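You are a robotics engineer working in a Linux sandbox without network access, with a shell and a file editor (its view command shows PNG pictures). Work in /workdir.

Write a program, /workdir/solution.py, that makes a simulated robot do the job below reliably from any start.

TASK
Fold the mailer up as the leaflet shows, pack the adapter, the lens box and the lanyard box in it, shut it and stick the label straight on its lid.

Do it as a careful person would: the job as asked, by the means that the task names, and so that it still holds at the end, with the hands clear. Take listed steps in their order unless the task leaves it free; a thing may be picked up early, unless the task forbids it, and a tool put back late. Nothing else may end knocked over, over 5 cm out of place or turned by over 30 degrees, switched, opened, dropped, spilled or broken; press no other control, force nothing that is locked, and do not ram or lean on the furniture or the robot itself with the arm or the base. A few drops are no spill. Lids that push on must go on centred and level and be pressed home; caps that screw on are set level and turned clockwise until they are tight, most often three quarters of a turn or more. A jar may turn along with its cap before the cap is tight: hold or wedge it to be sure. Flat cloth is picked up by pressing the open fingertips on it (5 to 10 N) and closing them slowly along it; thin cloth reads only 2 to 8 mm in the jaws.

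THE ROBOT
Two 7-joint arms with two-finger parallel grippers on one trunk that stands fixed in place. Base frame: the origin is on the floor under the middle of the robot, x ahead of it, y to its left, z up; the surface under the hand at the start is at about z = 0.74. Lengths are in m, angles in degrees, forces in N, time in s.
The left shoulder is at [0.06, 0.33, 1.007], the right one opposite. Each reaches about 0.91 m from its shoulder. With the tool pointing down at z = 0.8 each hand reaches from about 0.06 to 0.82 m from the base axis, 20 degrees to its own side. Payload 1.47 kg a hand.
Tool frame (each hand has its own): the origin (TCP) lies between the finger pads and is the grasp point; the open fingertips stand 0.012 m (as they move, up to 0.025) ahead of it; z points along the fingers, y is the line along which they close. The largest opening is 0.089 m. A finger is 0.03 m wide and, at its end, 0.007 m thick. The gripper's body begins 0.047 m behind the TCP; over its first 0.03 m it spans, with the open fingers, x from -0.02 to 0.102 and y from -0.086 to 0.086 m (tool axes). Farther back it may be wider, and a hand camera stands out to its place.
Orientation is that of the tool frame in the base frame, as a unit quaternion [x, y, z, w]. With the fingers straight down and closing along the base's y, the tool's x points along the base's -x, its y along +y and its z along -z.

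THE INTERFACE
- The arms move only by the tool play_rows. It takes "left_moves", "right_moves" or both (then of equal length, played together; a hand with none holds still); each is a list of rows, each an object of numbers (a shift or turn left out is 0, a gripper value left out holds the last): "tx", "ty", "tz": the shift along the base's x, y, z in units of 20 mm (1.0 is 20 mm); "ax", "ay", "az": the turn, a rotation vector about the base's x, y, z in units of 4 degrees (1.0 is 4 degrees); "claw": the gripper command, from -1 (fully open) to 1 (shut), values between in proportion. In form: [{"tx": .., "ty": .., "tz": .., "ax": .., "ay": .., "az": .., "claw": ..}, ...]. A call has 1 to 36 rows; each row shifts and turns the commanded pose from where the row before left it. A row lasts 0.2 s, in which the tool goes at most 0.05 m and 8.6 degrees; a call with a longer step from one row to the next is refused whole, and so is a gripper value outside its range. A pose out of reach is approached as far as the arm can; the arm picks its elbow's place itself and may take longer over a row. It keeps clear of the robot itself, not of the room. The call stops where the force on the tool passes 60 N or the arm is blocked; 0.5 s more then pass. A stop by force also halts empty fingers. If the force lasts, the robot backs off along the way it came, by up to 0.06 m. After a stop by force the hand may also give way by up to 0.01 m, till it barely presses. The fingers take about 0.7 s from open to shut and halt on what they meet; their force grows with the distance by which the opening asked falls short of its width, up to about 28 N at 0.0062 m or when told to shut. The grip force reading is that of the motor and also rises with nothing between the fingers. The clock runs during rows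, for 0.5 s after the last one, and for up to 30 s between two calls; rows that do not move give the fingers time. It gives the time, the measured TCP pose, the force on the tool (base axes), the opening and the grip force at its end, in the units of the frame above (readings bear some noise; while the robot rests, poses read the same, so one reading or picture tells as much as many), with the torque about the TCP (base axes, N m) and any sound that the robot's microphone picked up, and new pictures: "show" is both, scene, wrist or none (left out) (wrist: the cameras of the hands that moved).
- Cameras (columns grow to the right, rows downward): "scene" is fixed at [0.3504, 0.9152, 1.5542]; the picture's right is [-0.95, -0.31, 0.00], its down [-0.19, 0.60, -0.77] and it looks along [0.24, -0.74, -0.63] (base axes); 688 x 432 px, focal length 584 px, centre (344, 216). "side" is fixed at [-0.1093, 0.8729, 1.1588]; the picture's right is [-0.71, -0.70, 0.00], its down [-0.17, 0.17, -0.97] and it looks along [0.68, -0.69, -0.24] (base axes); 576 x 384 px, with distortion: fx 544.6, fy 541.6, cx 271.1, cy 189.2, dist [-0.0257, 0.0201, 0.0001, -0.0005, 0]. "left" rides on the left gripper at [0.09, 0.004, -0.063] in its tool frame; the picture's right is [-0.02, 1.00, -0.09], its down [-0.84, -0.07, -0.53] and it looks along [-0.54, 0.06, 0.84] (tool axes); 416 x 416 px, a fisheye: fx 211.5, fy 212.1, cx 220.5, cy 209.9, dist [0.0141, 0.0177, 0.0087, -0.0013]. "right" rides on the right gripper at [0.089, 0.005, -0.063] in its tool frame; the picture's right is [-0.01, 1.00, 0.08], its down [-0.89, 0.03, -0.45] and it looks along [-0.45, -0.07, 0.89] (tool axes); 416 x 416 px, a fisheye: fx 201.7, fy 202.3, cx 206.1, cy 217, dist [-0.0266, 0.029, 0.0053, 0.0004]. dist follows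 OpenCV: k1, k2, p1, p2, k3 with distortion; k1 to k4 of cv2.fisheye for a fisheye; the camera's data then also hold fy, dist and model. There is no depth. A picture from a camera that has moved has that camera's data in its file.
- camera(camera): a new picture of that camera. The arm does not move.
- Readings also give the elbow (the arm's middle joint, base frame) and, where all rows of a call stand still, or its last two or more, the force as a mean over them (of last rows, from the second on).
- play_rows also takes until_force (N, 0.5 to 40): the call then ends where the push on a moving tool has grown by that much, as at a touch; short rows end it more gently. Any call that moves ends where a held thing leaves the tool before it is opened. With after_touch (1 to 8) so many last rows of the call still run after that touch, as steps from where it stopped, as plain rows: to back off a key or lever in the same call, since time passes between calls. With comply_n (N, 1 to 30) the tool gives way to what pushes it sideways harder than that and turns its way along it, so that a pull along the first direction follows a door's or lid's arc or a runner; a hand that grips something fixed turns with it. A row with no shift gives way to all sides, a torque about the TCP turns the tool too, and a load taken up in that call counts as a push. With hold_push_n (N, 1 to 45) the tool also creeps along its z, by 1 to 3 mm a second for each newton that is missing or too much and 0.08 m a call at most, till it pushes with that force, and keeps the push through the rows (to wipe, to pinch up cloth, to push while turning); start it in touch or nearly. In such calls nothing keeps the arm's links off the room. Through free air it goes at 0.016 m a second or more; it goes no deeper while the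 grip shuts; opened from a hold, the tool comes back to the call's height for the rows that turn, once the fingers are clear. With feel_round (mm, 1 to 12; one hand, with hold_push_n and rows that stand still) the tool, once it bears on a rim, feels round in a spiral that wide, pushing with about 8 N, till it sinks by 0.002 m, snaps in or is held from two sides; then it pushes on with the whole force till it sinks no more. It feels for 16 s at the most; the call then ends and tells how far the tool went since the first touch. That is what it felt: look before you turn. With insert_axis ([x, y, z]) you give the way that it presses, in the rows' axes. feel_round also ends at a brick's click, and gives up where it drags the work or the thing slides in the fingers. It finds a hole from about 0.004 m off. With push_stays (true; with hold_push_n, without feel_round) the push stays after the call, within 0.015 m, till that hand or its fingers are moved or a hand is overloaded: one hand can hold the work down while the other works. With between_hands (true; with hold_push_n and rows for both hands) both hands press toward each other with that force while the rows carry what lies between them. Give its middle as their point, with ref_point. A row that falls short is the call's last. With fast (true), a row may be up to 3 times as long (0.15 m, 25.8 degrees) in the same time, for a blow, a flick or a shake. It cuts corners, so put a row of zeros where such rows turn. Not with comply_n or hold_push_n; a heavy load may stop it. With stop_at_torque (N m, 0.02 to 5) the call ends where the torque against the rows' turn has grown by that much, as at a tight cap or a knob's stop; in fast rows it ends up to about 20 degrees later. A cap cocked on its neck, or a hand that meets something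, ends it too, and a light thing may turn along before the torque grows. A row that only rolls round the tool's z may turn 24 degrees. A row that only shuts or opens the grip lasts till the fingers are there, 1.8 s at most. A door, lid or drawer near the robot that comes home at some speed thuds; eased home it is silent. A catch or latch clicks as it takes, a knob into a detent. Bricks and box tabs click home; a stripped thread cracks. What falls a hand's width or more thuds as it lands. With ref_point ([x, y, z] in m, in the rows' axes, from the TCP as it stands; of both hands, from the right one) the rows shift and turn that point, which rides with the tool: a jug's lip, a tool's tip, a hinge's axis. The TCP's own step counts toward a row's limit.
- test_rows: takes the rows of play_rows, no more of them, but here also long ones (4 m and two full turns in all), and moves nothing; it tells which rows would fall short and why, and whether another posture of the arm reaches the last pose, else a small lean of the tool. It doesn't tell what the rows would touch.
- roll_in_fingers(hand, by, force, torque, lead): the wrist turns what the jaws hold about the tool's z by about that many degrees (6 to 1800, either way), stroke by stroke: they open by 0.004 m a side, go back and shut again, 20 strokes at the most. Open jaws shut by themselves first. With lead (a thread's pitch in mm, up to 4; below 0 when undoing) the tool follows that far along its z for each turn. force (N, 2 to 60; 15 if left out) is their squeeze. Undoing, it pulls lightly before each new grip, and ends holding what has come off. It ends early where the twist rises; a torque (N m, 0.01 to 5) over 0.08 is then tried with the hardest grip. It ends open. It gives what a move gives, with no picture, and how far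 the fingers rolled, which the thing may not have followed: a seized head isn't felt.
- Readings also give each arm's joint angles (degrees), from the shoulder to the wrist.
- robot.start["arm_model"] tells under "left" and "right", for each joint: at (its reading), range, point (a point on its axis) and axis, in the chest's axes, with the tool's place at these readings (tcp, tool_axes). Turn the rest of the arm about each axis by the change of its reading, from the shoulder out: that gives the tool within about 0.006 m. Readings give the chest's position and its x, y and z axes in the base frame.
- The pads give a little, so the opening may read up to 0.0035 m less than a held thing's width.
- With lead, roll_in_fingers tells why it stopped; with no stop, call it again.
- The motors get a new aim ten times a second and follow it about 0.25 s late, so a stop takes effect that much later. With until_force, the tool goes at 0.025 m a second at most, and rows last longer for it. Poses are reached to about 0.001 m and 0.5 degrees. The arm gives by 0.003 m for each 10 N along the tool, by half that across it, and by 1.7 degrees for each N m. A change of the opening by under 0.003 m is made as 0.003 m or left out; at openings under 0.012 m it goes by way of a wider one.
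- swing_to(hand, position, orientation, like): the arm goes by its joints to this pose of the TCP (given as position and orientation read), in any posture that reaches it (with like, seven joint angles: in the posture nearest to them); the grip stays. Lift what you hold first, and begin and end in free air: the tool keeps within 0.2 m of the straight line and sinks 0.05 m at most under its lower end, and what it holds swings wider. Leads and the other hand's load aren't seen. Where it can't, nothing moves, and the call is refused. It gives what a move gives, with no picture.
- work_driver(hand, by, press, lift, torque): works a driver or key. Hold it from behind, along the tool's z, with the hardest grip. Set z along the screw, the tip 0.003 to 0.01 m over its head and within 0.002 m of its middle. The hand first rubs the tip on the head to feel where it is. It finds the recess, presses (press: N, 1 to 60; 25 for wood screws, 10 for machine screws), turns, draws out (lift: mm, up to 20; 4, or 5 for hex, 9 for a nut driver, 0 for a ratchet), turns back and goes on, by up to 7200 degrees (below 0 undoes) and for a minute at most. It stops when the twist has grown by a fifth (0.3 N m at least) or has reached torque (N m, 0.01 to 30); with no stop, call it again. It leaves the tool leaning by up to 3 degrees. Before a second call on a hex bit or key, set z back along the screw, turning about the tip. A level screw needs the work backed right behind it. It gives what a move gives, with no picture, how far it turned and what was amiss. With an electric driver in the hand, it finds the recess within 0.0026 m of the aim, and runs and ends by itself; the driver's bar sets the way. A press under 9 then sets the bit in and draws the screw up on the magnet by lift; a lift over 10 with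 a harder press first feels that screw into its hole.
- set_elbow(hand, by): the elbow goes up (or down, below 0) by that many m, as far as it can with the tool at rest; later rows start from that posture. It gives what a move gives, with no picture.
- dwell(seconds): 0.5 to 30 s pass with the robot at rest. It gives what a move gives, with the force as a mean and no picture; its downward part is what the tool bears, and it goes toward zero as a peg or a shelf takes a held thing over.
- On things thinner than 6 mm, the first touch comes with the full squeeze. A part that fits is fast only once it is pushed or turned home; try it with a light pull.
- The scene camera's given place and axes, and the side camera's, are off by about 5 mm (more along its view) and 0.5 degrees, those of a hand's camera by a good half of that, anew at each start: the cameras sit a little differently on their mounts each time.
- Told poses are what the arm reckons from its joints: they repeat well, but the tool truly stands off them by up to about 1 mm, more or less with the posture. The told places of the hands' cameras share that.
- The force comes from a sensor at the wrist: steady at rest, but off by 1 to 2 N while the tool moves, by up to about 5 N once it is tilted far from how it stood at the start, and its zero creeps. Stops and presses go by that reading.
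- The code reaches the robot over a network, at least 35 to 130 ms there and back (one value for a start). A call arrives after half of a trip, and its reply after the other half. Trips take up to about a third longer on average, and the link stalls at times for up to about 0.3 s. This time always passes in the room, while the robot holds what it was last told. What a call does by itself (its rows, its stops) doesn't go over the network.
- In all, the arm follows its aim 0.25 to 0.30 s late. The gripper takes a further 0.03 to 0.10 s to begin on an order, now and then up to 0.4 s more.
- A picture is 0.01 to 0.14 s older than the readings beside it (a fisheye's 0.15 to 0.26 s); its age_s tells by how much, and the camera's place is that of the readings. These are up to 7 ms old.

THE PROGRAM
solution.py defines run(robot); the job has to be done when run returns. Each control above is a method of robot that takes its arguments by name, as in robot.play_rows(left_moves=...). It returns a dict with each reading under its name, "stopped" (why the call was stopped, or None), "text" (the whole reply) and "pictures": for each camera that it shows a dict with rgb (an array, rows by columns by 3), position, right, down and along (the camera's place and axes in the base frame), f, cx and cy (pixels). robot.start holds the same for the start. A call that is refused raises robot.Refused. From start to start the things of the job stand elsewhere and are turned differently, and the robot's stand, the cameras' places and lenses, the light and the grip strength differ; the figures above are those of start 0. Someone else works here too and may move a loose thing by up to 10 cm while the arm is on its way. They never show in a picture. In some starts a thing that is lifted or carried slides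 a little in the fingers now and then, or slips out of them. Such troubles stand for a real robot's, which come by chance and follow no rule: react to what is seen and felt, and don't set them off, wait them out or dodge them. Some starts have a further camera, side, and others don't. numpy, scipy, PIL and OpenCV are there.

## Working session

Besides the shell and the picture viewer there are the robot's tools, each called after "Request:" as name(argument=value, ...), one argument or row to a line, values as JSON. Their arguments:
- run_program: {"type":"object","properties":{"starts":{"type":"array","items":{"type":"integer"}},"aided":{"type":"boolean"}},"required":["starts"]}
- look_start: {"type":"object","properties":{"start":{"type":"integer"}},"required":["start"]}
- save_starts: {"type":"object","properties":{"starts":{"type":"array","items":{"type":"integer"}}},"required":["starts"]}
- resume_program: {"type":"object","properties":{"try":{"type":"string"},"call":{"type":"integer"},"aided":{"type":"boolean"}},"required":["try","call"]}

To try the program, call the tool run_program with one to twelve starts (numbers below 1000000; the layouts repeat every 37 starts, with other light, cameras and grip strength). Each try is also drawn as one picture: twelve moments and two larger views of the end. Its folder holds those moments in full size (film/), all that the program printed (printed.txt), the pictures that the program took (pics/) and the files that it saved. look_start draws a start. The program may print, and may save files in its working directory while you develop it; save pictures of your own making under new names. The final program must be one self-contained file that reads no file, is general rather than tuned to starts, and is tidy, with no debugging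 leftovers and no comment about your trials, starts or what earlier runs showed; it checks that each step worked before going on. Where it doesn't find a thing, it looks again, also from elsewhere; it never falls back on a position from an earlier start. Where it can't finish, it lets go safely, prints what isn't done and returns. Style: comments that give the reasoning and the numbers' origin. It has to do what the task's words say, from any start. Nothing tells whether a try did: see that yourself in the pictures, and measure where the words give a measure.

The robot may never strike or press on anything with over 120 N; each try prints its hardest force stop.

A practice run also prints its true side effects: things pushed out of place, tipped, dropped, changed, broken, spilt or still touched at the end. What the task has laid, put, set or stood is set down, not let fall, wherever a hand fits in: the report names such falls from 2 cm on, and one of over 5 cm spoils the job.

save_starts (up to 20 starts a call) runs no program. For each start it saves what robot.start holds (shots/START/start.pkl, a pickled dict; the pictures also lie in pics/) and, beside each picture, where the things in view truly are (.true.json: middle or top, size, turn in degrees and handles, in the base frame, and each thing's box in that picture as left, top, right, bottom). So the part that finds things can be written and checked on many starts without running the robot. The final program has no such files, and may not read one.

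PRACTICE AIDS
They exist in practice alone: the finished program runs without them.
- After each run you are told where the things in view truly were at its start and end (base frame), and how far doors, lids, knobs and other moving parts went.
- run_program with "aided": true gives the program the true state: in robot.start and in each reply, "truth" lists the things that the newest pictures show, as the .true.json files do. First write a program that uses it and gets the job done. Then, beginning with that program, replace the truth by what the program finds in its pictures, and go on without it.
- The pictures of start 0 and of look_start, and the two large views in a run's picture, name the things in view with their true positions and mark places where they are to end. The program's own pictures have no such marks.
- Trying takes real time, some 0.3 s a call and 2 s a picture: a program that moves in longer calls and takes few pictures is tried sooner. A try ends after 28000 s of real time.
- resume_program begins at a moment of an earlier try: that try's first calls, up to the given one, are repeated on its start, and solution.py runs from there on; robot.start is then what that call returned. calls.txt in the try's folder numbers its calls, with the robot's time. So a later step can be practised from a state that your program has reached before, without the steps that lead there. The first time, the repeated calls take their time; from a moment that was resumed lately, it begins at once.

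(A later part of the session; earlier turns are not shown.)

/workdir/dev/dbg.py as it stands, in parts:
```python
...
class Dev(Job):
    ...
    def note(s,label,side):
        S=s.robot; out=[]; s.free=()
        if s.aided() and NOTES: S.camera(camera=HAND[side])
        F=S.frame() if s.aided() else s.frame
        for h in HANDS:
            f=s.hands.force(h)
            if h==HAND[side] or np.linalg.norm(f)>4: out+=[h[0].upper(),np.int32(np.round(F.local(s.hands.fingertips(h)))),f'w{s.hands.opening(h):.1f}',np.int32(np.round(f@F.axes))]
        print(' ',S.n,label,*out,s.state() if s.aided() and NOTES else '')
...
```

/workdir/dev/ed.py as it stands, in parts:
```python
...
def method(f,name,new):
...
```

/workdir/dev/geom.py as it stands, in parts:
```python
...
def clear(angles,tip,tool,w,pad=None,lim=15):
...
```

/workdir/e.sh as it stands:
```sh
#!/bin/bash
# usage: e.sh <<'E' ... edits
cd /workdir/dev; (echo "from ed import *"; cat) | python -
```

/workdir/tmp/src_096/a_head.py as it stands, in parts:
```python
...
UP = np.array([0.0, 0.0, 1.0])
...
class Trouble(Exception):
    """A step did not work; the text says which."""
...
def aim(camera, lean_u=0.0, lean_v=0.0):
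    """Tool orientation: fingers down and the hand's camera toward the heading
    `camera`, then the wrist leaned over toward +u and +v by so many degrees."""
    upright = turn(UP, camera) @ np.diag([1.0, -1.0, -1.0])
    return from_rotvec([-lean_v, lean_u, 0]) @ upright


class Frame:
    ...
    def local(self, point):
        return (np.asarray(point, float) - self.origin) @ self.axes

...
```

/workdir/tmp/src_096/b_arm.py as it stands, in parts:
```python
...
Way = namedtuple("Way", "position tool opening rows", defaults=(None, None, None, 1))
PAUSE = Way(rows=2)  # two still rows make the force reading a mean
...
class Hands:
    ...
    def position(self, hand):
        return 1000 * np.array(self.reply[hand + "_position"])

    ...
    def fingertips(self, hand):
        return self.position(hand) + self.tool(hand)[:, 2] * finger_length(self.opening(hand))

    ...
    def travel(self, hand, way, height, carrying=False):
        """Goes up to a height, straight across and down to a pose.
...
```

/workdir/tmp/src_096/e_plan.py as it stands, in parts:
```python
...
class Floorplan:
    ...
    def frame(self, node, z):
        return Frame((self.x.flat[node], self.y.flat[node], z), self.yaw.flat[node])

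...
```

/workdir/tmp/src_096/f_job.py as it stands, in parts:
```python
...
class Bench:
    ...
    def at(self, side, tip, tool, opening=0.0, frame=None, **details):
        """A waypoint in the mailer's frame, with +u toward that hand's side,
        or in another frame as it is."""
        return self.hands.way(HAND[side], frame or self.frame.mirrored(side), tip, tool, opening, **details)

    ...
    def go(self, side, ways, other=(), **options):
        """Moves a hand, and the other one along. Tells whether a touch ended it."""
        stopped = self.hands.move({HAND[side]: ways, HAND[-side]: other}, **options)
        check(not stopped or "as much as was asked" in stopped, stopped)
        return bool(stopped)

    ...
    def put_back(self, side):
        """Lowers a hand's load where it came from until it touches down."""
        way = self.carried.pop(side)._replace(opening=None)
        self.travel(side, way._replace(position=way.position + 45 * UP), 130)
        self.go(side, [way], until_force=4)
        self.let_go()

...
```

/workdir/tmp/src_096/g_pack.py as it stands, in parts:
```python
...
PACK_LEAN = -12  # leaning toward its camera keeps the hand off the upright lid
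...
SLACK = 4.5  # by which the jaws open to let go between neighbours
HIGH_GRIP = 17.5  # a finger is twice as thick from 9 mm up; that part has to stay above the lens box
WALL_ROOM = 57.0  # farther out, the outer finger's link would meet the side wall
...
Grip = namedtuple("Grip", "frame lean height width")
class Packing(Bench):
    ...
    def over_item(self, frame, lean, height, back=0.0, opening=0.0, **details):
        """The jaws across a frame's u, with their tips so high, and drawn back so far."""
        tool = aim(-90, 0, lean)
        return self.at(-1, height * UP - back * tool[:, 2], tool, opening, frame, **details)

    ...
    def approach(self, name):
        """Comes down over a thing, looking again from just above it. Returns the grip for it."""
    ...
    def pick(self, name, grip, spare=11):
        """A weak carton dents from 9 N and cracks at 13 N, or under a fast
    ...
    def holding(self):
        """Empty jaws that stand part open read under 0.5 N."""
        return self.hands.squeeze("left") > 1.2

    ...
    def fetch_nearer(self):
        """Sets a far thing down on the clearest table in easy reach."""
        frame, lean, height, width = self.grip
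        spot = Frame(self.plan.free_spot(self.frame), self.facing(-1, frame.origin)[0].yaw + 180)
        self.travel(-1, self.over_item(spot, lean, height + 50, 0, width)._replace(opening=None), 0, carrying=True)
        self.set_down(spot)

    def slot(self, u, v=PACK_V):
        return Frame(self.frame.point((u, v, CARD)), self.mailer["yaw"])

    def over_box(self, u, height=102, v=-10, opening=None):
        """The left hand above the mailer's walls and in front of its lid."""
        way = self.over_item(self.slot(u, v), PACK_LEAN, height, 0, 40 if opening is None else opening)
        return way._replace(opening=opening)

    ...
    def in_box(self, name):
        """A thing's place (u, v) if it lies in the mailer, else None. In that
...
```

```bash
cd /workdir && sed -n 108,122p src/g_pack.py; grep -n "def " src/f_job.py; sed -n 1,150p src/f_job.py
```

```text
    def fetch_nearer(self):
        """Sets a far thing down on the clearest table in easy reach."""
        frame, lean, height, width = self.grip
        spot = Frame(self.plan.free_spot(self.frame), self.facing(-1, frame.origin)[0].yaw + 180)
        self.travel(-1, self.over_item(spot, lean, height + 50, 0, width)._replace(opening=None), 0, carrying=True)
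        self.set_down(spot)

    def slot(self, u, v=PACK_V):
        return Frame(self.frame.point((u, v, CARD)), self.mailer["yaw"])

    def over_box(self, u, height=102, v=-10, opening=None):
        """The left hand above the mailer's walls and in front of its lid."""
        way = self.over_item(self.slot(u, v), PACK_LEAN, height, 0, 40 if opening is None else opening)
        return way._replace(opening=opening)
11:def arc(first, last, step=10):
16:def stay(seconds):
20:def check(condition, trouble):
29:    def __init__(self, robot):
42:    def frame(self):
46:    def table(self):
49:    def at(self, side, tip, tool, opening=0.0, frame=None, **details):
54:    def shifted(self, side, shift, **details):
57:    def facing(self, side, point):
63:    def go(self, side, ways, other=(), **options):
69:    def travel(self, side, way, height=165, **options):
74:    def let_go(self):
85:    def put_back(self, side):
92:    def overlook(self, side, x=420, y=190, z=260):
96:    def park(self, side):
99:    def station(self, side):
103:    def look(self, side):
109:    def lookouts(self, side, views=()):
118:    def find(name, lookouts, *sought):
126:    def locate(self, side, *creases, enough=SURE_MATCH):
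147:    def touch_blank(self, side):
159:    def calibrate(self, views, spreads):
164:        def shape(values, view):
174:    def survey(self):
201:    def find_tray(self, views):
213:    def floorplan(self, leaflet):
235:    def on_face(self, side, angles, panel, u, v, tool, **details):
240:    def pressing(self, side, u, v, force, lean=12, opening=0.0):
246:    def tipped(self, side, way, degrees, pivot=115):
251:    def pinch_blank(self, side, wall, camera):
253:        def jaws(z=0.0, opening=76.0, frame=None, **details):
272:    def place_blank(self):
293:    def strayed(self, allowed=20):
297:    def face(self, side, *creases):
314:    def shift_box(self, side, grip):
320:    def roomy_side(self):
324:    def raise_front(self):
327:        def astride(angle, opening=0.0, back=0.0, **details):
332:        def lifted(way, degrees=20):
355:    def crease_front(self):
357:        def against(angle, lean, radius, **details):
377:    def rim_grip(self, side, opening=0.0, lift=0.0, out=0.0, **details):
382:    def hold(self, side):
390:    def release(self, side, grip, opening=32, back=60):
393:    def aside(self, side):
397:    def crank(self, angle, radius=162, u=55, lean=(53, -3), camera=180, **details):
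401:    def raise_back(self):
422:    def fold_back(self):
426:        def pressed(force):
452:    def sweep_back_ear(self, side, yielding, z=26):
454:        def tips(tool, *places, z=z):
464:    def fold_ears(self, side):
466:        def tips(*places, z=26):
480:    def raise_side(self, side, grip, walls):
482:        def lifting(u, z, lean, **details):
496:    def hold_back(self, side):
500:        def jaws(angle, back=0.0, opening=0.0, **details):
518:    def roll_side(self, side, walls):
523:        def astride(u, z, opening, lean=0, pad=INWARD, **details):
559:    def fold_side(self, side):
582:    def fold_wing(self, side):
585:        def jaws(u, v, z=80, lean=60, opening=45, **details):
604:    def backstop(self):
611:    def set_backstop(self):
617:    def crease_tuck(self):
619:        def pinch(lid, tuck, opening=0.0, u=62, v=226, back=90, **details):
640:    def tuck_in(self):
643:        def astride(lid, tuck, down, lean, opening, clear=0.0, **details):
648:        def on_lid(lid, opening, lean, **details):
663:    def tucked(self):
670:    def shut_lid(self):


# ---------------------------------------------------------------- looking round

MAILER_SPREADS = {"x": 12, "y": 12, "yaw": 5}
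FEEDER_SPREADS = {"x": 10, "y": 10, "yaw": 6}
ITEM_SPREADS = {"x": 8, "y": 8, "yaw": 10, "width": 2, "length": 3, "height": 0.6}
MOUNT_SPREADS = (2, 2, 5, 0.3, 0.3, 0.3)  # the data sheet's errors, most along the view


def arc(first, last, step=10):
    """Angles from just after `first` up to `last`."""
    return np.linspace(first, last, int(abs(last - first) / step) + 2)[1:]


def stay(seconds):
    return Way(rows=round(5 * seconds))


def check(condition, trouble):
    if not condition:
        raise Trouble(trouble)


class Bench:
    """What is known of the things on the table, and the moves and looks that
    all steps share. A side, -1 or 1, names the left or the right hand."""

    def __init__(self, robot):
        self.robot, self.hands = robot, Hands(robot)
        self.mounts = {hand: np.zeros(6) for hand in HANDS}
        self.mailer = {"z": 740.0}  # its pose and the angles of its creases
        self.feeder = self.tray = self.plan = None
        self.place = None  # the frame in which the mailer is meant to lie
        self.clicks_before = {}  # side: how many had been heard before its wall was rolled in
        self.widths, self.packed = {}, {}  # name: its width as seen, and as felt when it was packed
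        self.carried = {}  # side: the waypoint at which that hand can safely let go of its load
        self.grip = None  # how the thing that is being packed was taken
        self.pitches = []  # at which the hand has gone for the label

    @property
    def frame(self):
        return frame_of(self.mailer)

    @property
    def table(self):
        return self.mailer["z"]

    def at(self, side, tip, tool, opening=0.0, frame=None, **details):
        """A waypoint in the mailer's frame, with +u toward that hand's side,
        or in another frame as it is."""
        return self.hands.way(HAND[side], frame or self.frame.mirrored(side), tip, tool, opening, **details)

    def shifted(self, side, shift, **details):
        return Way(self.hands.command[HAND[side]].position + shift, **details)

    def facing(self, side, point):
        """The frame under a shoulder with v toward a point, and the point's v."""
        shoulder = self.hands.arms[HAND[side]].shoulder[:2]
        out = point[:2] - shoulder
        return Frame((*shoulder, self.table), heading(*out) - 90), np.linalg.norm(out)

    def go(self, side, ways, other=(), **options):
        """Moves a hand, and the other one along. Tells whether a touch ended it."""
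        stopped = self.hands.move({HAND[side]: ways, HAND[-side]: other}, **options)
        check(not stopped or "as much as was asked" in stopped, stopped)
        return bool(stopped)

    def travel(self, side, way, height=165, **options):
        """Crosses over to a pose, high enough to dip without meeting the feeder."""
        stopped = self.hands.travel(HAND[side], way, self.table + height, **options)
        check(not stopped, stopped)

    def let_go(self):
        """Takes the load off each hand, opens it unless it carries something,
        and draws it back out of the work."""
        for side, hand in HAND.items():
            position, tool = self.hands.position(hand), self.hands.tool(hand)
            opening = None if side in self.carried else min(self.hands.opening(hand) + 16, OPEN)
            back = position - 100 * tool[:, 2] * (position[2] < self.table + 220)
            for way in (Way(position, tool, rows=2), Way(opening=opening, rows=2),
                        Way(back, rows=6), Way(back + UP * max(0, self.table + 150 - back[2]))):
                self.hands.move({hand: [way]})

    def put_back(self, side):
        """Lowers a hand's load where it came from until it touches down."""
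        way = self.carried.pop(side)._replace(opening=None)
        self.travel(side, way._replace(position=way.position + 45 * UP), 130)
        self.go(side, [way], until_force=4)
        self.let_go()

    def overlook(self, side, x=420, y=190, z=260):
        """Holds a camera high over the table, looking straight down."""
        self.travel(side, self.at(side, (side * y, x, z), aim(90, 0, -30), OPEN, Frame((0, 0, self.table), -90)), 220)

    def park(self, side):
        self.overlook(side, 470, 400, 240)

    def station(self, side):
        """Beside the mailer, where the camera looks down along its walls."""
        self.travel(side, self.at(side, (200, 0, 125), aim(180, 30)))

    def look(self, side):
        hand = HAND[side]
        self.hands.call(self.robot.dwell, seconds=0.5)  # a picture is up to 0.26 s old
        picture = self.robot.camera(camera=hand)["pictures"][hand]
        return View(picture, hand, self.mounts[hand], self.hands.balls(hand))

    def lookouts(self, side, views=()):
        """The views at hand, and then new ones from one place after another."""
        if views:
            yield views
        for place in ((420, 190, 260), (500, 340, 280), (560, 160, 280)):
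            self.overlook(side, *place)
            yield [self.look(side)]

    @staticmethod
    def find(name, lookouts, *sought):
        """Searches set after set of views. Returns the values and those views."""
        for views in lookouts:
            found = search(views, *sought)
            if found.match > GOOD_MATCH:
                return found.values, views
        raise Trouble(f"the {name} is not to be seen")

    def locate(self, side, *creases, enough=SURE_MATCH):
        """Takes the mailer's pose and these creases' angles from a new picture.
        Unless the expected ones match well enough, others are tried too.
        If it isn't near where it was, it is searched for."""
        bent_back = [ear for ear in EARS if self.mailer[ear] < 30 and self.mailer[PANELS[ear].parent] > LEANING]
        views, spreads = [self.look(side)], {**MAILER_SPREADS, **dict.fromkeys((*creases, *bent_back), 8)}
        values, match = fit(views, "card", mailer_shape, self.mailer, spreads)
        covered = partial(cover, views, "card", mailer_shape)
        for name, angle in product(creases, (0, 45, 90)):
            if match < enough and abs(angle - self.mailer[name]) > 20:
                other = fit(views, "card", mailer_shape, {**self.mailer, name: angle}, spreads)
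                if other.match > match + 0.05 and covered(other.values) > covered(values):
                    values, match = other
        if match < GOOD_MATCH:
            before = self.hands.command[HAND[side]]
            values, views = self.find("mailer", self.lookouts(side, views), "card", mailer_shape,
                                      self.mailer, spreads, 20)
            self.travel(side, before)
        self.mailer = values
        return views[0]

    def touch_blank(self, side):
        """The table's height, felt through the panel nearest to that arm."""
        spots = self.frame.point([(0, 0, 0), (0, 150, 0), (-120, 0, 0), (120, 0, 0)])
        frame, ahead = min((self.facing(side, spot) for spot in spots), key=lambda each: abs(each[1] - 500))
```

```bash
cd /workdir && cat src/c_model.py; cat mk.sh st.sh ls.sh; ls dev; cat dev/dbg.py 2>/dev/null | head -120
```

```text
# ---------------------------------------------------------------- the mailer

CARD = 2.8       # thickness of the board
HALF_U = 93.3    # from the middle of the base to the side walls' creases
HALF_V = 46.5    # from the middle of the base to the long walls' creases
WALL = 58.0      # height of a wall, crease to crease
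LID = 90.0       # from the lid's hinge to the tuck flap's crease

Panel = namedtuple("Panel", "parent pivot axis outline")


def die_cut():
    """The blank's panels as measured on rectified pictures of it. u points to
    the right and v toward the lid; parents come before their children."""

    def whole(half):
        return half + [(-u, v) for u, v in reversed(half)]

    panels = {
        "base": (None, (0, 0), (1, 0), whole([(HALF_U, -HALF_V), (HALF_U, HALF_V)])),
        "front": ("base", (0, -HALF_V), (-1, 0),
                  whole([(4, -94), (9, -98), (11, -104.5), (90, -104.5), (90, -HALF_V)])),
        "back": ("base", (0, HALF_V), (1, 0), whole([(90, HALF_V), (90, 104.5)])),
        "lid": ("back", (0, 104.5), (1, 0), whole([(82.3, 104.5), (82.3, 194.5)])),
        "tuck": ("lid", (0, 194.5), (1, 0),
                 whole([(76.5, 194.5), (76.5, 227), (74.5, 236), (69, 242.5), (60, 245)])),
    }
    ear = [(90, 50), (128, 50), (132, 54), (132, 88), (106, 102.3), (90, 102.3)]
    wing = [(82.3, 107.5), (95, 111), (108, 120), (120, 133), (131, 149), (131, 171), (82.3, 188)]
    for side, name in HAND.items():
        for part, parent, crease, outline in (
                ("front ear", "front", 90, [(u, -v) for u, v in ear]),
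                ("back ear", "back", 90, ear),
                ("wing", "lid", 82.3, wing),
                ("outer", "base", HALF_U, [(HALF_U, -48), (151.3, -48), (151.3, 48), (HALF_U, 48)]),
                ("top", name + " outer", 151.3,
                 [(151.3, -43.7), (158.1, -43.7), (158.1, 43.7), (151.3, 43.7)]),
                ("inner", name + " top", 158.1,
                 [(158.1, -43.7), (214, -40.7), (214, 40.7), (158.1, 43.7)])):
            panels[f"{name} {part}"] = (parent, (side * crease, 0), (0, -side),
                                        [(side * u, v) for u, v in outline])
    return {name: Panel(parent, vec(*pivot, CARD / 2), vec(*axis, 0),
                        np.array([(u, v, CARD / 2) for u, v in outline]))
            for name, (parent, pivot, axis, outline) in panels.items()}


PANELS = die_cut()
EARS = [name for name in PANELS if name.endswith("ear")]


def panel_poses(angles):
    """Rotation and shift of each panel when the creases stand at `angles`."""
    poses = {}
    for name, panel in PANELS.items():
        rotation, shift = poses[panel.parent] if panel.parent else (np.eye(3), np.zeros(3))
        fold = turn(panel.axis, angles.get(name, 0.0))
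        poses[name] = (rotation @ fold, shift + rotation @ (panel.pivot - fold @ panel.pivot))
    return poses


def folded(angles, name, u, v, above=0.0):
    """Where the flat blank's point (u, v) of a panel is after folding; `above`
    counts from the board's middle toward the face that lay upward."""
    rotation, shift = panel_poses(angles)[name]
    return rotation @ vec(u, v, CARD / 2 + above) + shift


BOX_TOP = WALL + CARD
LABEL_U = 15.0  # the leaflet shows the label this far right of the lid's middle
LABEL_SIZE = vec(80, 60, 0)
LABEL_HEIGHT = 75.5
# The feeder, in the frame of the label that lies on it, with v toward the feeder.
FEEDER_SIZE = vec(119, 109, 74)
FEEDER_MIDDLE = vec(0, 57, 0)
# Usual width, length and height; the true ones are fitted.
ITEMS = {"lens box": (40, 58, 22.5), "lanyard box": (35.5, 61.5, 18), "adapter": (40, 52, 27)}
TRAY_SIZE = (126, 290, 10)
TRAY_FLOOR = 4.0
#!/bin/bash
# usage: mk.sh ['python statements appended']
cd /workdir; (cat src/*.py dev/armstart.py dev/dbg.py; echo; echo "$1") > solution.py && python -c "exec(open('/workdir/solution.py').read())"
#!/bin/bash
# usage: st.sh RUN START FROM TO [maxlines]: log of these stages
cd /workdir; awk -v a=$3 -v b=$4 '/^## /{p=($2>=a&&$2<=b)} p' runs/$1_start$2/log.txt | grep -v "swing [lr]" | sed 's/\[ */[/g; s/  */ /g; s/; the commanded pose is now.*//; s/ \]/]/g; s/approached as far as the arm can//' | cut -c1-190 | head -${5:-30}
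#!/bin/bash
# usage: ls.sh RUN [extra pattern]: only troubles, each under its stage
cd /workdir; ./lg.sh $1 | awk -v P="TROUBLE|FAILED|STOP|DONE|Error|hang|stuck|reach|REFUSED|thud|UTC${2:+|$2}" '/^==/{print;h="";next} /^##/{h=$0;next} $0~P{if(h)print h; h=""; print substr($0,1,170)}' | uniq
aid.py
armstart.py
dbg.py
e1.py
e2.py
e3.py
ed.py
f_job_old.py
geo.py
geom.py
ib.py
lib0.py
mock.py
mont.py
off.py
p1.py
poses.py
shotsm.py
summ.py
t.py
top.py
util.py
v1.py
v2.py
w1.py
x1.py
x10.py
x11.py
x12.py
x13.py
x14.py
x15.py
x16.py
x17.py
x18.py
x2.py
x3.py
x4.py
x5.py
x6.py
x7.py
x8.py
x9.py
x_grip.py
xh.py
xl.py


# ---- dev only
import contextlib, builtins, time, pickle, traceback
np.set_printoptions(precision=1,suppress=True,linewidth=250,legacy='1.25')
def print(*a):
    def f(x):
        if isinstance(x,float): return round(x,2)
        if isinstance(x,(list,tuple)): return [f(y) for y in x]
        return x
    with open('log.txt','a') as o: builtins.print(*map(f,a),file=o)
def myname(n): return n[7:].replace('wall top','top').replace(' wall','').replace(' flap','').replace('lid wing','wing')
def short(n): return {'front':'F','back':'B','lid':'lid','tuck':'tuck'}.get(n) or ''.join(w[0] for w in n.split()).upper()
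class Spy:
    def __init__(s,robot):
        s.r=robot; s.start=dict(robot.start); s.start.setdefault('arm_model',ARM_START['arm_model']); s.Refused=robot.Refused
        s.n=0; s.T={}; s.take(robot.start); s.last=s.start; s.J=[]
        if 'left_position' not in s.start: s.start.update(s.dwell(seconds=0.5))
    def take(s,r):
        if r.get('truth'): s.fresh=set()
        for t in r.get('truth') or []: s.T[t['name']]=t; s.fresh.add(t['name'])
    def __getattr__(s,name):
        def f(**kw):
            try: r=getattr(s.r,name)(**kw)
            except s.Refused as e: print(f'  [{s.n}] REFUSED',name,str(e)[:120]); raise
            s.n+=1; s.take(r); assert s.n<900
            if name=='swing_to': print(f'  [{s.n}] swing',kw['hand'],np.int32(s.last[kw['hand']+'_joint angles']),np.int32(r[kw['hand']+'_joint angles']))
            if 'clock' in r: s.last=r; s.J.append(np.r_[r['left_joint angles'],r['right_joint angles']])
            if name=='camera': s.pic=r['pictures']
            if r.get('stopped') and 'as much as was asked' not in r['stopped']: print(f'  [{s.n}] STOP',r['stopped'][:130])
            ex=[l for l in r['text'].split('\n') if not l.startswith(('left_','right_','left joints','right joints','chest','clock','stop','taken','head pan'))]
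            if ex: print(f'  [{s.n}] {name}:',str(ex)[:300])
            return r
        return f
    def angles(s): return {myname(n):t['now'] for n,t in s.T.items() if 'now' in t and n.startswith('mailer') and n in s.fresh}
    def frame(s):
        m=s.T['mailer']; o=1000*np.array(m['centre'])
        if not 'z0' in s.__dict__: s.z0=np.mean([1000*m['foot_top_z'][0],o[2]-1.4,1000*m['foot_top_z'][1]-2.8])
        o[2]=s.z0; return Frame(o,m['yaw'])
class Dev(Job):
    shots=[]
    def aided(s): return 'mailer' in s.robot.T
    def things(s):
        S=s.robot; F=S.frame(); out=[]
        for n in (*ITEMS,'label'):
            if n in S.fresh and (7<=s.stage<=10 if n!='label' else s.stage>=15):
                t=S.T[n]; p=F.local(1000*np.array(t['centre']))
                if abs(p[0])<100 or n=='label': out.append(f"{n[:3]}{np.int32(np.round(p))}y{wrap(t['yaw']-F.yaw,180):.0f}t{t['tilt']}")
        return ' '.join(out)
    def state(s):
        S=s.robot; F=S.frame(); d=F.local(s.frame.origin)
        return (f"d{np.r_[d[:2],wrap(s.frame.yaw-F.yaw)]} t{S.T['mailer']['tilt']} "
            +' '.join(f"{short(n)}={a:.0f}"+(f"({s.mailer[n]:.0f})" if n in s.free else '') for n,a in sorted(S.angles().items()) if abs(a-s.mailer.get(n,0))>(7 if n[-3:] in('top','ner') else 4) and not(n[-3:]=='ear' and -25<a<0 and s.stage>3) or n in s.free)+''.join(f' {short(n)}({s.mailer[n]:.0f})' for n in s.free if n not in S.angles())+' '+s.things())
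    def note(s,label,side):
        S=s.robot; out=[]; s.free=()
        if s.aided() and NOTES: S.camera(camera=HAND[side])
        F=S.frame() if s.aided() else s.frame
        for h in HANDS:
            f=s.hands.force(h)
            if h==HAND[side] or np.linalg.norm(f)>4: out+=[h[0].upper(),np.int32(np.round(F.local(s.hands.fingertips(h)))),f'w{s.hands.opening(h):.1f}',np.int32(np.round(f@F.axes))]
        print(' ',S.n,label,*out,s.state() if s.aided() and NOTES else '')
    def look(s,side):
        v=super().look(side); S=s.robot; h=HAND[side]
        s.shots.append(dict(n=S.n,stage=s.stage,hand=h,picture=S.pic[h],reply={k:x for k,x in s.hands.reply.items() if k not in('pictures','truth')},mount=s.mounts[h],prior=dict(s.mailer),T=dict(S.T),free=s.free))
        return v
    def locate(s,side,*creases,**k):
        s.free=creases; b=s.frame; v=super().locate(side,*creases,**k)
        g=v.edges('card',mailer_shape(s.mailer,v),2)[3]
        print(' ',s.robot.n,'loc',HAND[side][0],f'm{np.mean(np.abs(g)<1.5):.2f}/{len(g)} mv',np.int32(np.round(np.r_[b.local(s.frame.origin)[:2],s.frame.yaw-b.yaw])),s.state() if s.aided() else ' '.join(f'{short(n)}({s.mailer[n]:.0f})' for n in creases))
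        return v
    def touch_blank(s,side):
        z=super().touch_blank(side); print('  touch',z,'seen',s.table,'true',s.robot.frame().origin[2] if s.aided() else 0); return z
NOTES=True; FIRST=0; LAST=99; LOAD=None; EXTRA=None; PATCH=None
def hang(J):
    J.park(-1)
    t=lambda s,u,z,**k:J.at(s,(u,32,z),aim(180,50),corner=INWARD,**k)
    for s in(-1,1): J.travel(s,t(s,140,110))
    J.locate(-1)
    P=lambda s:[t(s,115,45),t(s,96,40,rows=3),t(s,94,40,push=9*INWARD,rows=3),t(s,94,100,push=9*INWARD,rows=8),t(s,94,100,push=9*INWARD)._replace(tool=turn(J.frame.axes[:,0],40)@t(s,94,100).tool),stay(3)]
    J.go(1,P(1),P(-1)); J.note('hang',-1); J.note('hang',1)
def run(robot):
    S=Spy(robot); J=Dev(S); J.free=(); t0=time.time()
    if LOAD:
        d=pickle.load(open(LOAD,'rb')); S.T=d.pop('T'); S.z0=d.pop('z0'); S.n=d.pop('n'); S.fresh=set(); c=d.pop('command'); J.hands.command=J.hands.command if PATCH else {h:Way(*w) for h,w in c.items()}
        if 'plan' in d: P=Floorplan.__new__(Floorplan); P.__dict__.update(d['plan']); d['plan']=P
        if d.get('place'): d['place']=frame_of(d['place'])
        J.__dict__.update(d)
        if PATCH: PATCH(J)
    try:
        for J.stage,(name,step) in list(enumerate(J.steps()))[FIRST:LAST+1]:
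            print(f'## {J.stage} {name} call {S.n} t={S.last["clock"]:.0f}'); S.J=[]
            for attempt in range(3):
                try: step(); break
                except (Trouble,robot.Refused) as e:
                    print('TROUBLE',repr(e)[:200]); J.note('fail',-1); J.note('fail',1); J.let_go()
                    if attempt==2: raise
            if S.J:
                A=np.abs(np.array(S.J)); lim=[f"{'LR'[k]}J{j+1}={A[:,7*k+j].max():.0f}" for k in (0,1) for j,m in ((3,160),(6,168)) if A[:,7*k+j].max()>m]+[f"{'LR'[k]}J4min={A[:,7*k+3].min():.0f}" for k in (0,1) if A[:,7*k+3].min()<50]
                if lim: print('  limits',*lim)
            if J.stage in(1,6): print('  pose',J.frame.origin,J.frame.yaw)
            d={k:v for k,v in J.__dict__.items() if k not in('robot','hands')}
            if d.get('plan'): d['plan']=d['plan'].__dict__
            if d.get('place'): d['place']=values_of(d['place'])
            with contextlib.suppress(Exception): pickle.dump(dict(d,T=S.T,z0=S.__dict__.get('z0',740),n=S.n,command={h:tuple(w) for h,w in J.hands.command.items()}),open(f'state{J.stage+1}.pkl','wb'))
        if EXTRA: EXTRA(J)
        print('DONE',S.last['clock'],time.time()-t0)
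    except Exception as e:
        print('FAILED',repr(e)[:200] if isinstance(e,Trouble) else traceback.format_exc()[-900:])
        for h in HANDS: S.camera(camera=h)
        if J.aided() and 'x' in J.mailer: J.note('fail',-1)
    finally: pickle.dump(J.shots,open('shots.pkl','wb'))
```

```bash
cd /workdir && diff -r src tmp/src_096 && cmp solution.py tmp/solution_096.py && echo same; cat dev/ed.py; grep -n "HIGH_GRIP\|self.packed\|self.widths" src/*.py | cut -c1-150
```

```text
same
def sub(f,*pairs):
    p='/workdir/src/'+{'a':'a_head','b':'b_arm','c':'c_model','d':'d_vision','e':'e_plan','f':'f_job','g':'g_pack'}[f]+'.py' if len(f)==1 else f
    s=open(p).read()
    for a,b in zip(pairs[::2],pairs[1::2]):
        assert s.count(a)==1,(s.count(a),a)
        s=s.replace(a,b)
    open(p,'w').write(s)
def method(f,name,new):
    "replace a whole def (method or function) by name"
    import re
    p='/workdir/src/'+{'a':'a_head','b':'b_arm','c':'c_model','d':'d_vision','e':'e_plan','f':'f_job','g':'g_pack'}[f]+'.py'
    L=open(p).read().split('\n')
    i=[k for k,l in enumerate(L) if re.match(rf'(    )?def {name}\(',l)]; assert len(i)==1,i; i=i[0]
    ind=len(L[i])-len(L[i].lstrip()); j=i+1
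    while j<len(L) and (not L[j].strip() or len(L[j])-len(L[j].lstrip())>ind): j+=1
    while not L[j-1].strip(): j-=1
    L[i:j+(not new)]=new.strip('\n').split('\n') if new else []
    open(p,'w').write('\n'.join(L))
src/f_job.py:36:        self.widths, self.packed = {}, {}  # name: its width as seen, and as felt when it was packed
src/f_job.py:379:        u, z, lean = (30, 38, 2) if self.packed else (45, 25, 15)
src/g_pack.py:8:HIGH_GRIP = 17.5  # a finger is twice as thick from 9 mm up; that part has to stay above the lens box
src/g_pack.py:66:                height = HIGH_GRIP if len(self.packed) == 2 else item["height"] - 17
src/g_pack.py:67:                self.widths[name] = item["width"]
src/g_pack.py:144:            room = WALL_ROOM - self.widths[name] / 2 - 2
src/g_pack.py:148:            self.pick(name, Grip(self.slot(u, fallen[1]), PACK_LEAN, self.grip.height, self.widths[name]), 14)
src/g_pack.py:163:        u = (WALL_ROOM - width / 2, width / 2 - WALL_ROOM, self.gap_middle())[len(self.packed)]
src/g_pack.py:171:        self.packed[name], self.grip = width, None
src/g_pack.py:177:        right, left = [*self.packed.values(), 0, 0][:2]
src/g_pack.py:185:        def jaws(opening, height=HIGH_GRIP - 2.3):  # tilted, so that one finger reaches the low lanyard box
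src/g_pack.py:189:        u, wide = self.gap_middle(), self.widths[name] + 1 + SLACK  # its round edges make it look 1 mm narrower
```

```bash
cd /workdir && ./e.sh <<'E'
sub('g','''HIGH_GRIP = 17.5  # a finger is twice as thick from 9 mm up; that part has to stay above the lens box
''','''# A finger is twice as thick from 9 mm up. In the gap for the last thing, that part has to stay above
# the adapter (up to 29 mm high) on the right and the lens box (up to 24 mm) on the left.
GAP_HEIGHT, GAP_TILT = 18.5, -5
''',
'''    def over_item(self, frame, lean, height, back=0.0, opening=0.0, **details):
        """The jaws across a frame's u, with their tips so high, and drawn back so far."""
        tool = aim(-90, 0, lean)
''','''    def over_item(self, frame, lean, height, back=0.0, opening=0.0, tilt=0.0, **details):
        """The jaws across a frame's u, with their tips so high, and drawn back so far."""
        tool = aim(-90, tilt, lean)
''',
'''height = HIGH_GRIP if len(self.packed) == 2 else item["height"] - 17
''','''height = item["height"] - (8 if self.into_gap else 17)
''',
'''    def on_tray(self, points):
''','''    @property
    def into_gap(self):
        """The first two go to the right and the left end, the last between them."""
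        return len(self.packed) == 2

    def on_tray(self, points):
''',
'''        def jaws(opening, height=HIGH_GRIP - 2.3):  # tilted, so that one finger reaches the low lanyard box
            return self.at(-1, height * UP, aim(-90, -5, PACK_LEAN), opening, self.slot(u))
''','''        def jaws(opening, height=GAP_HEIGHT):
            return self.over_item(self.slot(u), PACK_LEAN, height, 0, opening, GAP_TILT)
''',
'''                ("pack the lens box", partial(self.pack, "lens box")),
                ("pack the lanyard box", partial(self.pack, "lanyard box")),
                ("make room for the adapter", partial(self.make_room, "adapter")),
                ("pack the adapter", partial(self.pack, "adapter")),
''','''                ("pack the adapter", partial(self.pack, "adapter")),
                ("pack the lens box", partial(self.pack, "lens box")),
                ("make room for the lanyard box", partial(self.make_room, "lanyard box")),
                ("pack the lanyard box", partial(self.pack, "lanyard box")),
''','''"""In the leaflet's order."""''','''"""In the order of the leaflet and of the task."""''')
method('g','set_down','''
    def set_down(self, frame, in_gap=False):
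        """Lowers the thing to touch or, in the gap, as far as the fingers fit, which
        is under a centimetre from that. If the touch comes early, it sits askew in
        the jaws or something is in the way, and it is put back to be taken anew."""
        _, lean, height, width = self.grip
        jaws = partial(self.over_item, frame, lean, tilt=GAP_TILT * in_gap)
        lowest = GAP_HEIGHT if in_gap else height - 2
        self.go(-1, [jaws(z, 0, width)._replace(opening=None) for z in (height + 32, lowest)],
                until_force=4, carrying=True); self.note('set', -1)
        if frame.local(self.hands.fingertips("left"))[2] > height + 16:
            self.put_back(-1)
            raise Trouble("it met something on the way down")
        del self.carried[-1]
        self.go(-1, [Way(self.hands.position("left")), Way(opening=width + SLACK), PAUSE])
        self.go(-1, [jaws(lowest + 27, 0, width + SLACK, rows=3), jaws(lowest + 27, 65, width + SLACK)])
''')
method('g','take','''
    def take(self, name, fallen):
        """Picks a thing up wherever it lies; after a slip, that may be at a place in the mailer."""
        if fallen:
            room = WALL_ROOM - self.widths[name] / 2 - 2
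            u = np.clip(fallen[0], -room, room)
            self.travel(-1, self.over_box(-210, v=-40), 120)
            self.go(-1, [self.over_box(-130, v=-20), self.over_box(u)])
            self.pick(name, Grip(self.slot(u, fallen[1]), PACK_LEAN, self.grip.height, self.widths[name]), 14)
            self.go(-1, [self.over_box(u)], carrying=True)
            return
        self.pick(name, self.approach(name))
        if self.grip.lean != PACK_LEAN:
            self.fetch_nearer()
            self.pick(name, self.approach(name))
''')
sub('g','''        """The first two go to the right and the left end, the last between them."""
        if not (self.carried and self.holding() and self.grip.lean == PACK_LEAN):
            if self.carried and self.holding():
                self.put_back(-1)
            self.take(name)
''','''        if not (self.carried and self.holding() and self.grip.lean == PACK_LEAN):
            if self.carried and self.holding():
                self.put_back(-1)
            self.carried.clear()
            fallen = self.grip and self.in_box(name)
            if fallen and self.into_gap:  # it is in, and no finger fits beside it any more
                return
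            self.take(name, fallen)
''','self.set_down(self.slot(u))','self.set_down(self.slot(u), self.into_gap)')
E
sed -n '/def pack/,/def leave_box/p' src/g_pack.py; ./mk.sh 'FIRST=7;LAST=14;LOAD="/workdir/runs/095_start46/state7.pkl"'
```

```text
    def pack(self, name):
        if not (self.carried and self.holding() and self.grip.lean == PACK_LEAN):
            if self.carried and self.holding():
                self.put_back(-1)
            self.carried.clear()
            fallen = self.grip and self.in_box(name)
            if fallen and self.into_gap:  # it is in, and no finger fits beside it any more
                return
            self.take(name, fallen)
        width = self.grip.width
        u = (WALL_ROOM - width / 2, width / 2 - WALL_ROOM, self.gap_middle())[len(self.packed)]
        self.travel(-1, self.over_box(-210, v=-40), 120, carrying=True)
        self.watch_box()
        check(self.holding(), f"the {name} has slipped out")
        self.go(-1, [self.over_box(-130, v=-20), self.over_box(u), self.over_box(u, 85, -5)], stride=30, carrying=True); self.note('over', -1)
        self.set_down(self.slot(u), self.into_gap)
        self.leave_box(u)
        check(self.in_box(name), f"the {name} is not in the mailer")
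        self.packed[name], self.grip = width, None

    def leave_box(self, u):
```

Request:
resume_program(
  try="095_start46",
  call=235,
  aided=true,
)

```text
start 46: the program ran to its end; ended at 815 s after 202 calls; force stops 0; side effects: none; picture: runs/097_start46/film.png
truly, at the start (base frame, m): mailer middle [0.531, -0.11, 0.746], turned -114.0 degrees; adapter middle [0.626, 0.218, 0.762], turned -56.0 degrees; mailer inside top [0.535, -0.112, 0.748], turned -114.0 degrees; lens box middle [0.729, 0.369, 0.76], turned -23.0 degrees; lanyard box middle [0.666, 0.29, 0.758], turned 58.0 degrees; label middle [0.475, -0.405, 0.82], turned -100.0 degrees; mailer right outer wall middle [0.482, -0.222, 0.746], turned to -0.0 degrees (shut 90.0, open 0.0); mailer right front ear middle [0.419, -0.181, 0.746], turned to -0.0 degrees (shut 90.0, open 0.0); mailer right wall top middle [0.469, -0.252, 0.746], turned to -0.0 degrees (shut 90.0, open 0.0); mailer right inner wall middle [0.456, -0.281, 0.746], turned to -0.0 degrees (shut 90.0, open 0.0); mailer right back ear middle [0.555, -0.241, 0.746], turned to 0.0 degrees (shut 90.0, open 0.0); mailer left front ear middle [0.508, 0.02, 0.746], turned to -0.0 degrees (shut 90.0, open 0.0); mailer front wall middle [0.462, -0.08, 0.746], turned to 0.0 degrees (shut 90.0, open 0.0); mailer back wall middle [0.6, -0.141, 0.746], turned to -0.0 degrees (shut 90.0, open 0.0); mailer left inner wall middle [0.606, 0.06, 0.746], turned to -0.0 degrees (shut 90.0, open 0.0); mailer left wall top middle [0.594, 0.032, 0.746], turned to -0.0 degrees (shut 90.0, open 0.0)
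truly, at the end (base frame, m): mailer middle [0.541, -0.049, 0.746], turned -92.0 degrees; adapter middle [0.541, -0.101, 0.761], turned 90.0 degrees; mailer inside top [0.545, -0.049, 0.748], turned -92.0 degrees; lens box middle [0.544, -0.001, 0.759], turned 89.0 degrees; lanyard box middle [0.541, -0.052, 0.757], turned -92.0 degrees; label middle [0.476, -0.402, 0.82], turned -101.0 degrees; mailer lid middle [0.541, -0.049, 0.802], turned to 91.5 degrees (shut 90.0, open 0.0); mailer left wall top middle [0.543, 0.041, 0.804], turned to 93.9 degrees (shut 90.0, open 0.0); mailer back wall middle [0.586, -0.05, 0.776], turned to 91.3 degrees (shut 90.0, open 0.0); mailer tuck flap middle [0.497, -0.047, 0.775], turned to 88.1 degrees (shut 90.0, open 0.0); mailer front wall middle [0.494, -0.047, 0.775], turned to 89.1 degrees (shut 90.0, open 0.0); mailer right wall top middle [0.538, -0.139, 0.804], turned to 94.5 degrees (shut 90.0, open 0.0); mailer left lid wing middle [0.545, 0.032, 0.782], turned to 93.7 degrees (shut 90.0, open 0.0); mailer right lid wing middle [0.54, -0.13, 0.781], turned to 93.1 degrees (shut 90.0, open 0.0); mailer left inner wall middle [0.543, 0.038, 0.776], turned to 85.3 degrees (shut 90.0, open 0.0); mailer right inner wall middle [0.538, -0.135, 0.776], turned to 84.8 degrees (shut 90.0, open 0.0)
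truly, parts that move: mailer right outer wall turns from 90 (shut) to 0 (open) degrees: -0 at the start, -4.2 to 90.4 on the way, 89.5 at the end; mailer right front ear turns from 90 (shut) to 0 (open) degrees: -0 at the start, -40.7 to 156 on the way, 89.4 at the end; mailer right wall top turns from 90 (shut) to 0 (open) degrees: -0 at the start, -0.4 to 99.3 on the way, 94.5 at the end; mailer right inner wall turns from 90 (shut) to 0 (open) degrees: -0 at the start, -0.7 to 109.9 on the way, 84.8 at the end; mailer right back ear turns from 90 (shut) to 0 (open) degrees: 0 at the start, -39.9 to 158.3 on the way, 89.4 at the end; mailer left front ear turns from 90 (shut) to 0 (open) degrees: -0 at the start, -40.7 to 150.9 on the way, 89.4 at the end; mailer front wall turns from 90 (shut) to 0 (open) degrees: 0 at the start, 0 to 150.1 on the way, 89.1 at the end; mailer back wall turns from 90 (shut) to 0 (open) degrees: -0 at the start, -0.5 to 151.3 on the way, 91.3 at the end
```

```bash
cd /workdir && ./st.sh 097 46 7 10 60 | cut -c1-170
```

```text
## 7 pack the adapter call 235 t=455
TROUBLE Trouble('the fingers met something beside the adapter')
 246 fail L [-270 79 33] w47.2 [0 0 1] d[-1.1 -0.6 -0.1] t0 RW=-5 
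 247 fail R [199 -2 126] w0.0 [0 0 0] d[-1.1 -0.6 -0.1] t0 RW=-5 
 266 gripped adapter seen 36.7 g17.7 L [-245 94 14] w37.6 [1 0 0] d[-1.1 -0.6 -0.1] t0 RW=-5 
 273 loc r m0.86/247 mv [1 0 0] d[-0.3 -0.5 -0.1] t0 RW=-5 F(88) B(88) lid(1) 
 275 over L [38 -6 88] w37.6 [0 0 0] d[-0.3 -0.5 -0.1] t0 RW=-5 ada[38 -6 92]y0t0
 277 set L [38 2 12] w37.6 [1 0 0] d[-0.3 -0.5 -0.1] t0 RW=-5 ada[38 2 16]y0t0
 283 loc r m0.87/246 mv [0 0 0] d[-0.4 -0.5 -0.1] t0 RW=-5 F(88) B(88) lid(1) ada[38 2 16]y0t0
in box 0.71 [42.1 2. 29.8]
## 8 pack the lens box call 283 t=526
 294 gripped lens box seen 42.6 g8.2 L [-418 179 12] w42.0 [1 0 0] d[-0.4 -0.5 -0.1] t0 RW=-5 ada[38 2 16]y0t0
 301 loc r m0.88/250 mv [0 0 0] d[-0.3 -0.7 -0.1] t0 RW=-5 F(89) B(88) lid(1) ada[38 2 16]y0t0
 303 over L [-36 -6 88] w42.0 [1 0 0] d[-0.3 -0.7 -0.1] t0 len[-36 -6 91]y0t0 ada[38 2 16]y0t0
 305 set L [-36 2 11] w42.0 [1 0 0] d[-0.3 -0.7 -0.1] t0 len[-36 2 14]y0t0 ada[38 2 16]y0t0
 311 loc r m0.88/257 mv [0 0 0] d[-0.3 -0.6 -0.] t0 RW=-5 F(88) B(87) lid(1) len[-36 2 14]y0t0 ada[38 2 16]y0t0
in box 1.48 [-32.5 4. 25.3]
 limits LJ4min=41
## 9 make room for the lanyard box call 311 t=573
 323 loc r m0.88/255 mv [0 0 0] d[-0.2 -0.7 -0.] t0 RW=-5 F(89) B(87) lid(1) len[-36 2 14]y0t0 ada[38 2 16]y0t0
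 325 held R [80 -2 72] w0.0 [1 -2 9] d[-0.2 -0.7 -0.] t0 RW=-6 len[-36 2 14]y0t0 ada[38 2 16]y0t0
 327 loc r m0.82/160 mv [1 1 0] d[1.1 0. 0.3] t0 B=90(88) F=89(88) lid=-1(0) RW=-6 len[-36 2 14]y0t0 ada[38 2 16]y0t0
 331 spread L [3 2 43] w37.6 [1 0 0] R [80 -2 72] w0.0 [1 -2 9] d[1.1 0. 0.3] t0 RW=-6 len[-47 2 14]y1t0 ada[52 2 16]y1t0
## 10 pack the lanyard box call 332 t=609
 343 gripped lanyard box seen 38.3 g8.1 L [-341 116 17] w37.2 [0 0 2] R [80 -1 73] w0.0 [0 -2 9] d[1.1 0. 0.3] t0 RW=-6 len[-47 2 14]y1t0 ada[52 2 16]y1t0
 348 loc r m0.80/159 mv [0 0 0] d[1. -0.1 0.3] t0 B=90(88) F=90(88) lid=-1(1) RW=-6 len[-47 2 14]y1t0 ada[52 2 16]y1t0
 350 over L [3 -5 88] w37.2 [0 0 -1] R [80 -1 73] w0.0 [0 -2 9] d[1. -0.1 0.3] t0 RW=-6 len[-47 2 14]y1t0 lan[4 -5 84]y0t0 ada[52 2 16]y1t0
 352 set L [3 2 21] w37.2 [1 0 -1] R [80 -1 72] w0.0 [0 -2 10] d[1. -0.1 0.3] t0 RW=-6 len[-48 2 14]y1t0 lan[4 2 17]y0t5 ada[52 2 16]y1t0
 357 loc r m0.80/154 mv [0 0 0] d[0.7 0.2 0.3] t0 B=90(88) F=90(88) lid=-1(0) RW=-6 len[-48 2 14]y1t0 lan[4 1 12]y0t0 ada[52 2 16]y1t0
in box 1.2 [4.7 1.6 20.8]
```

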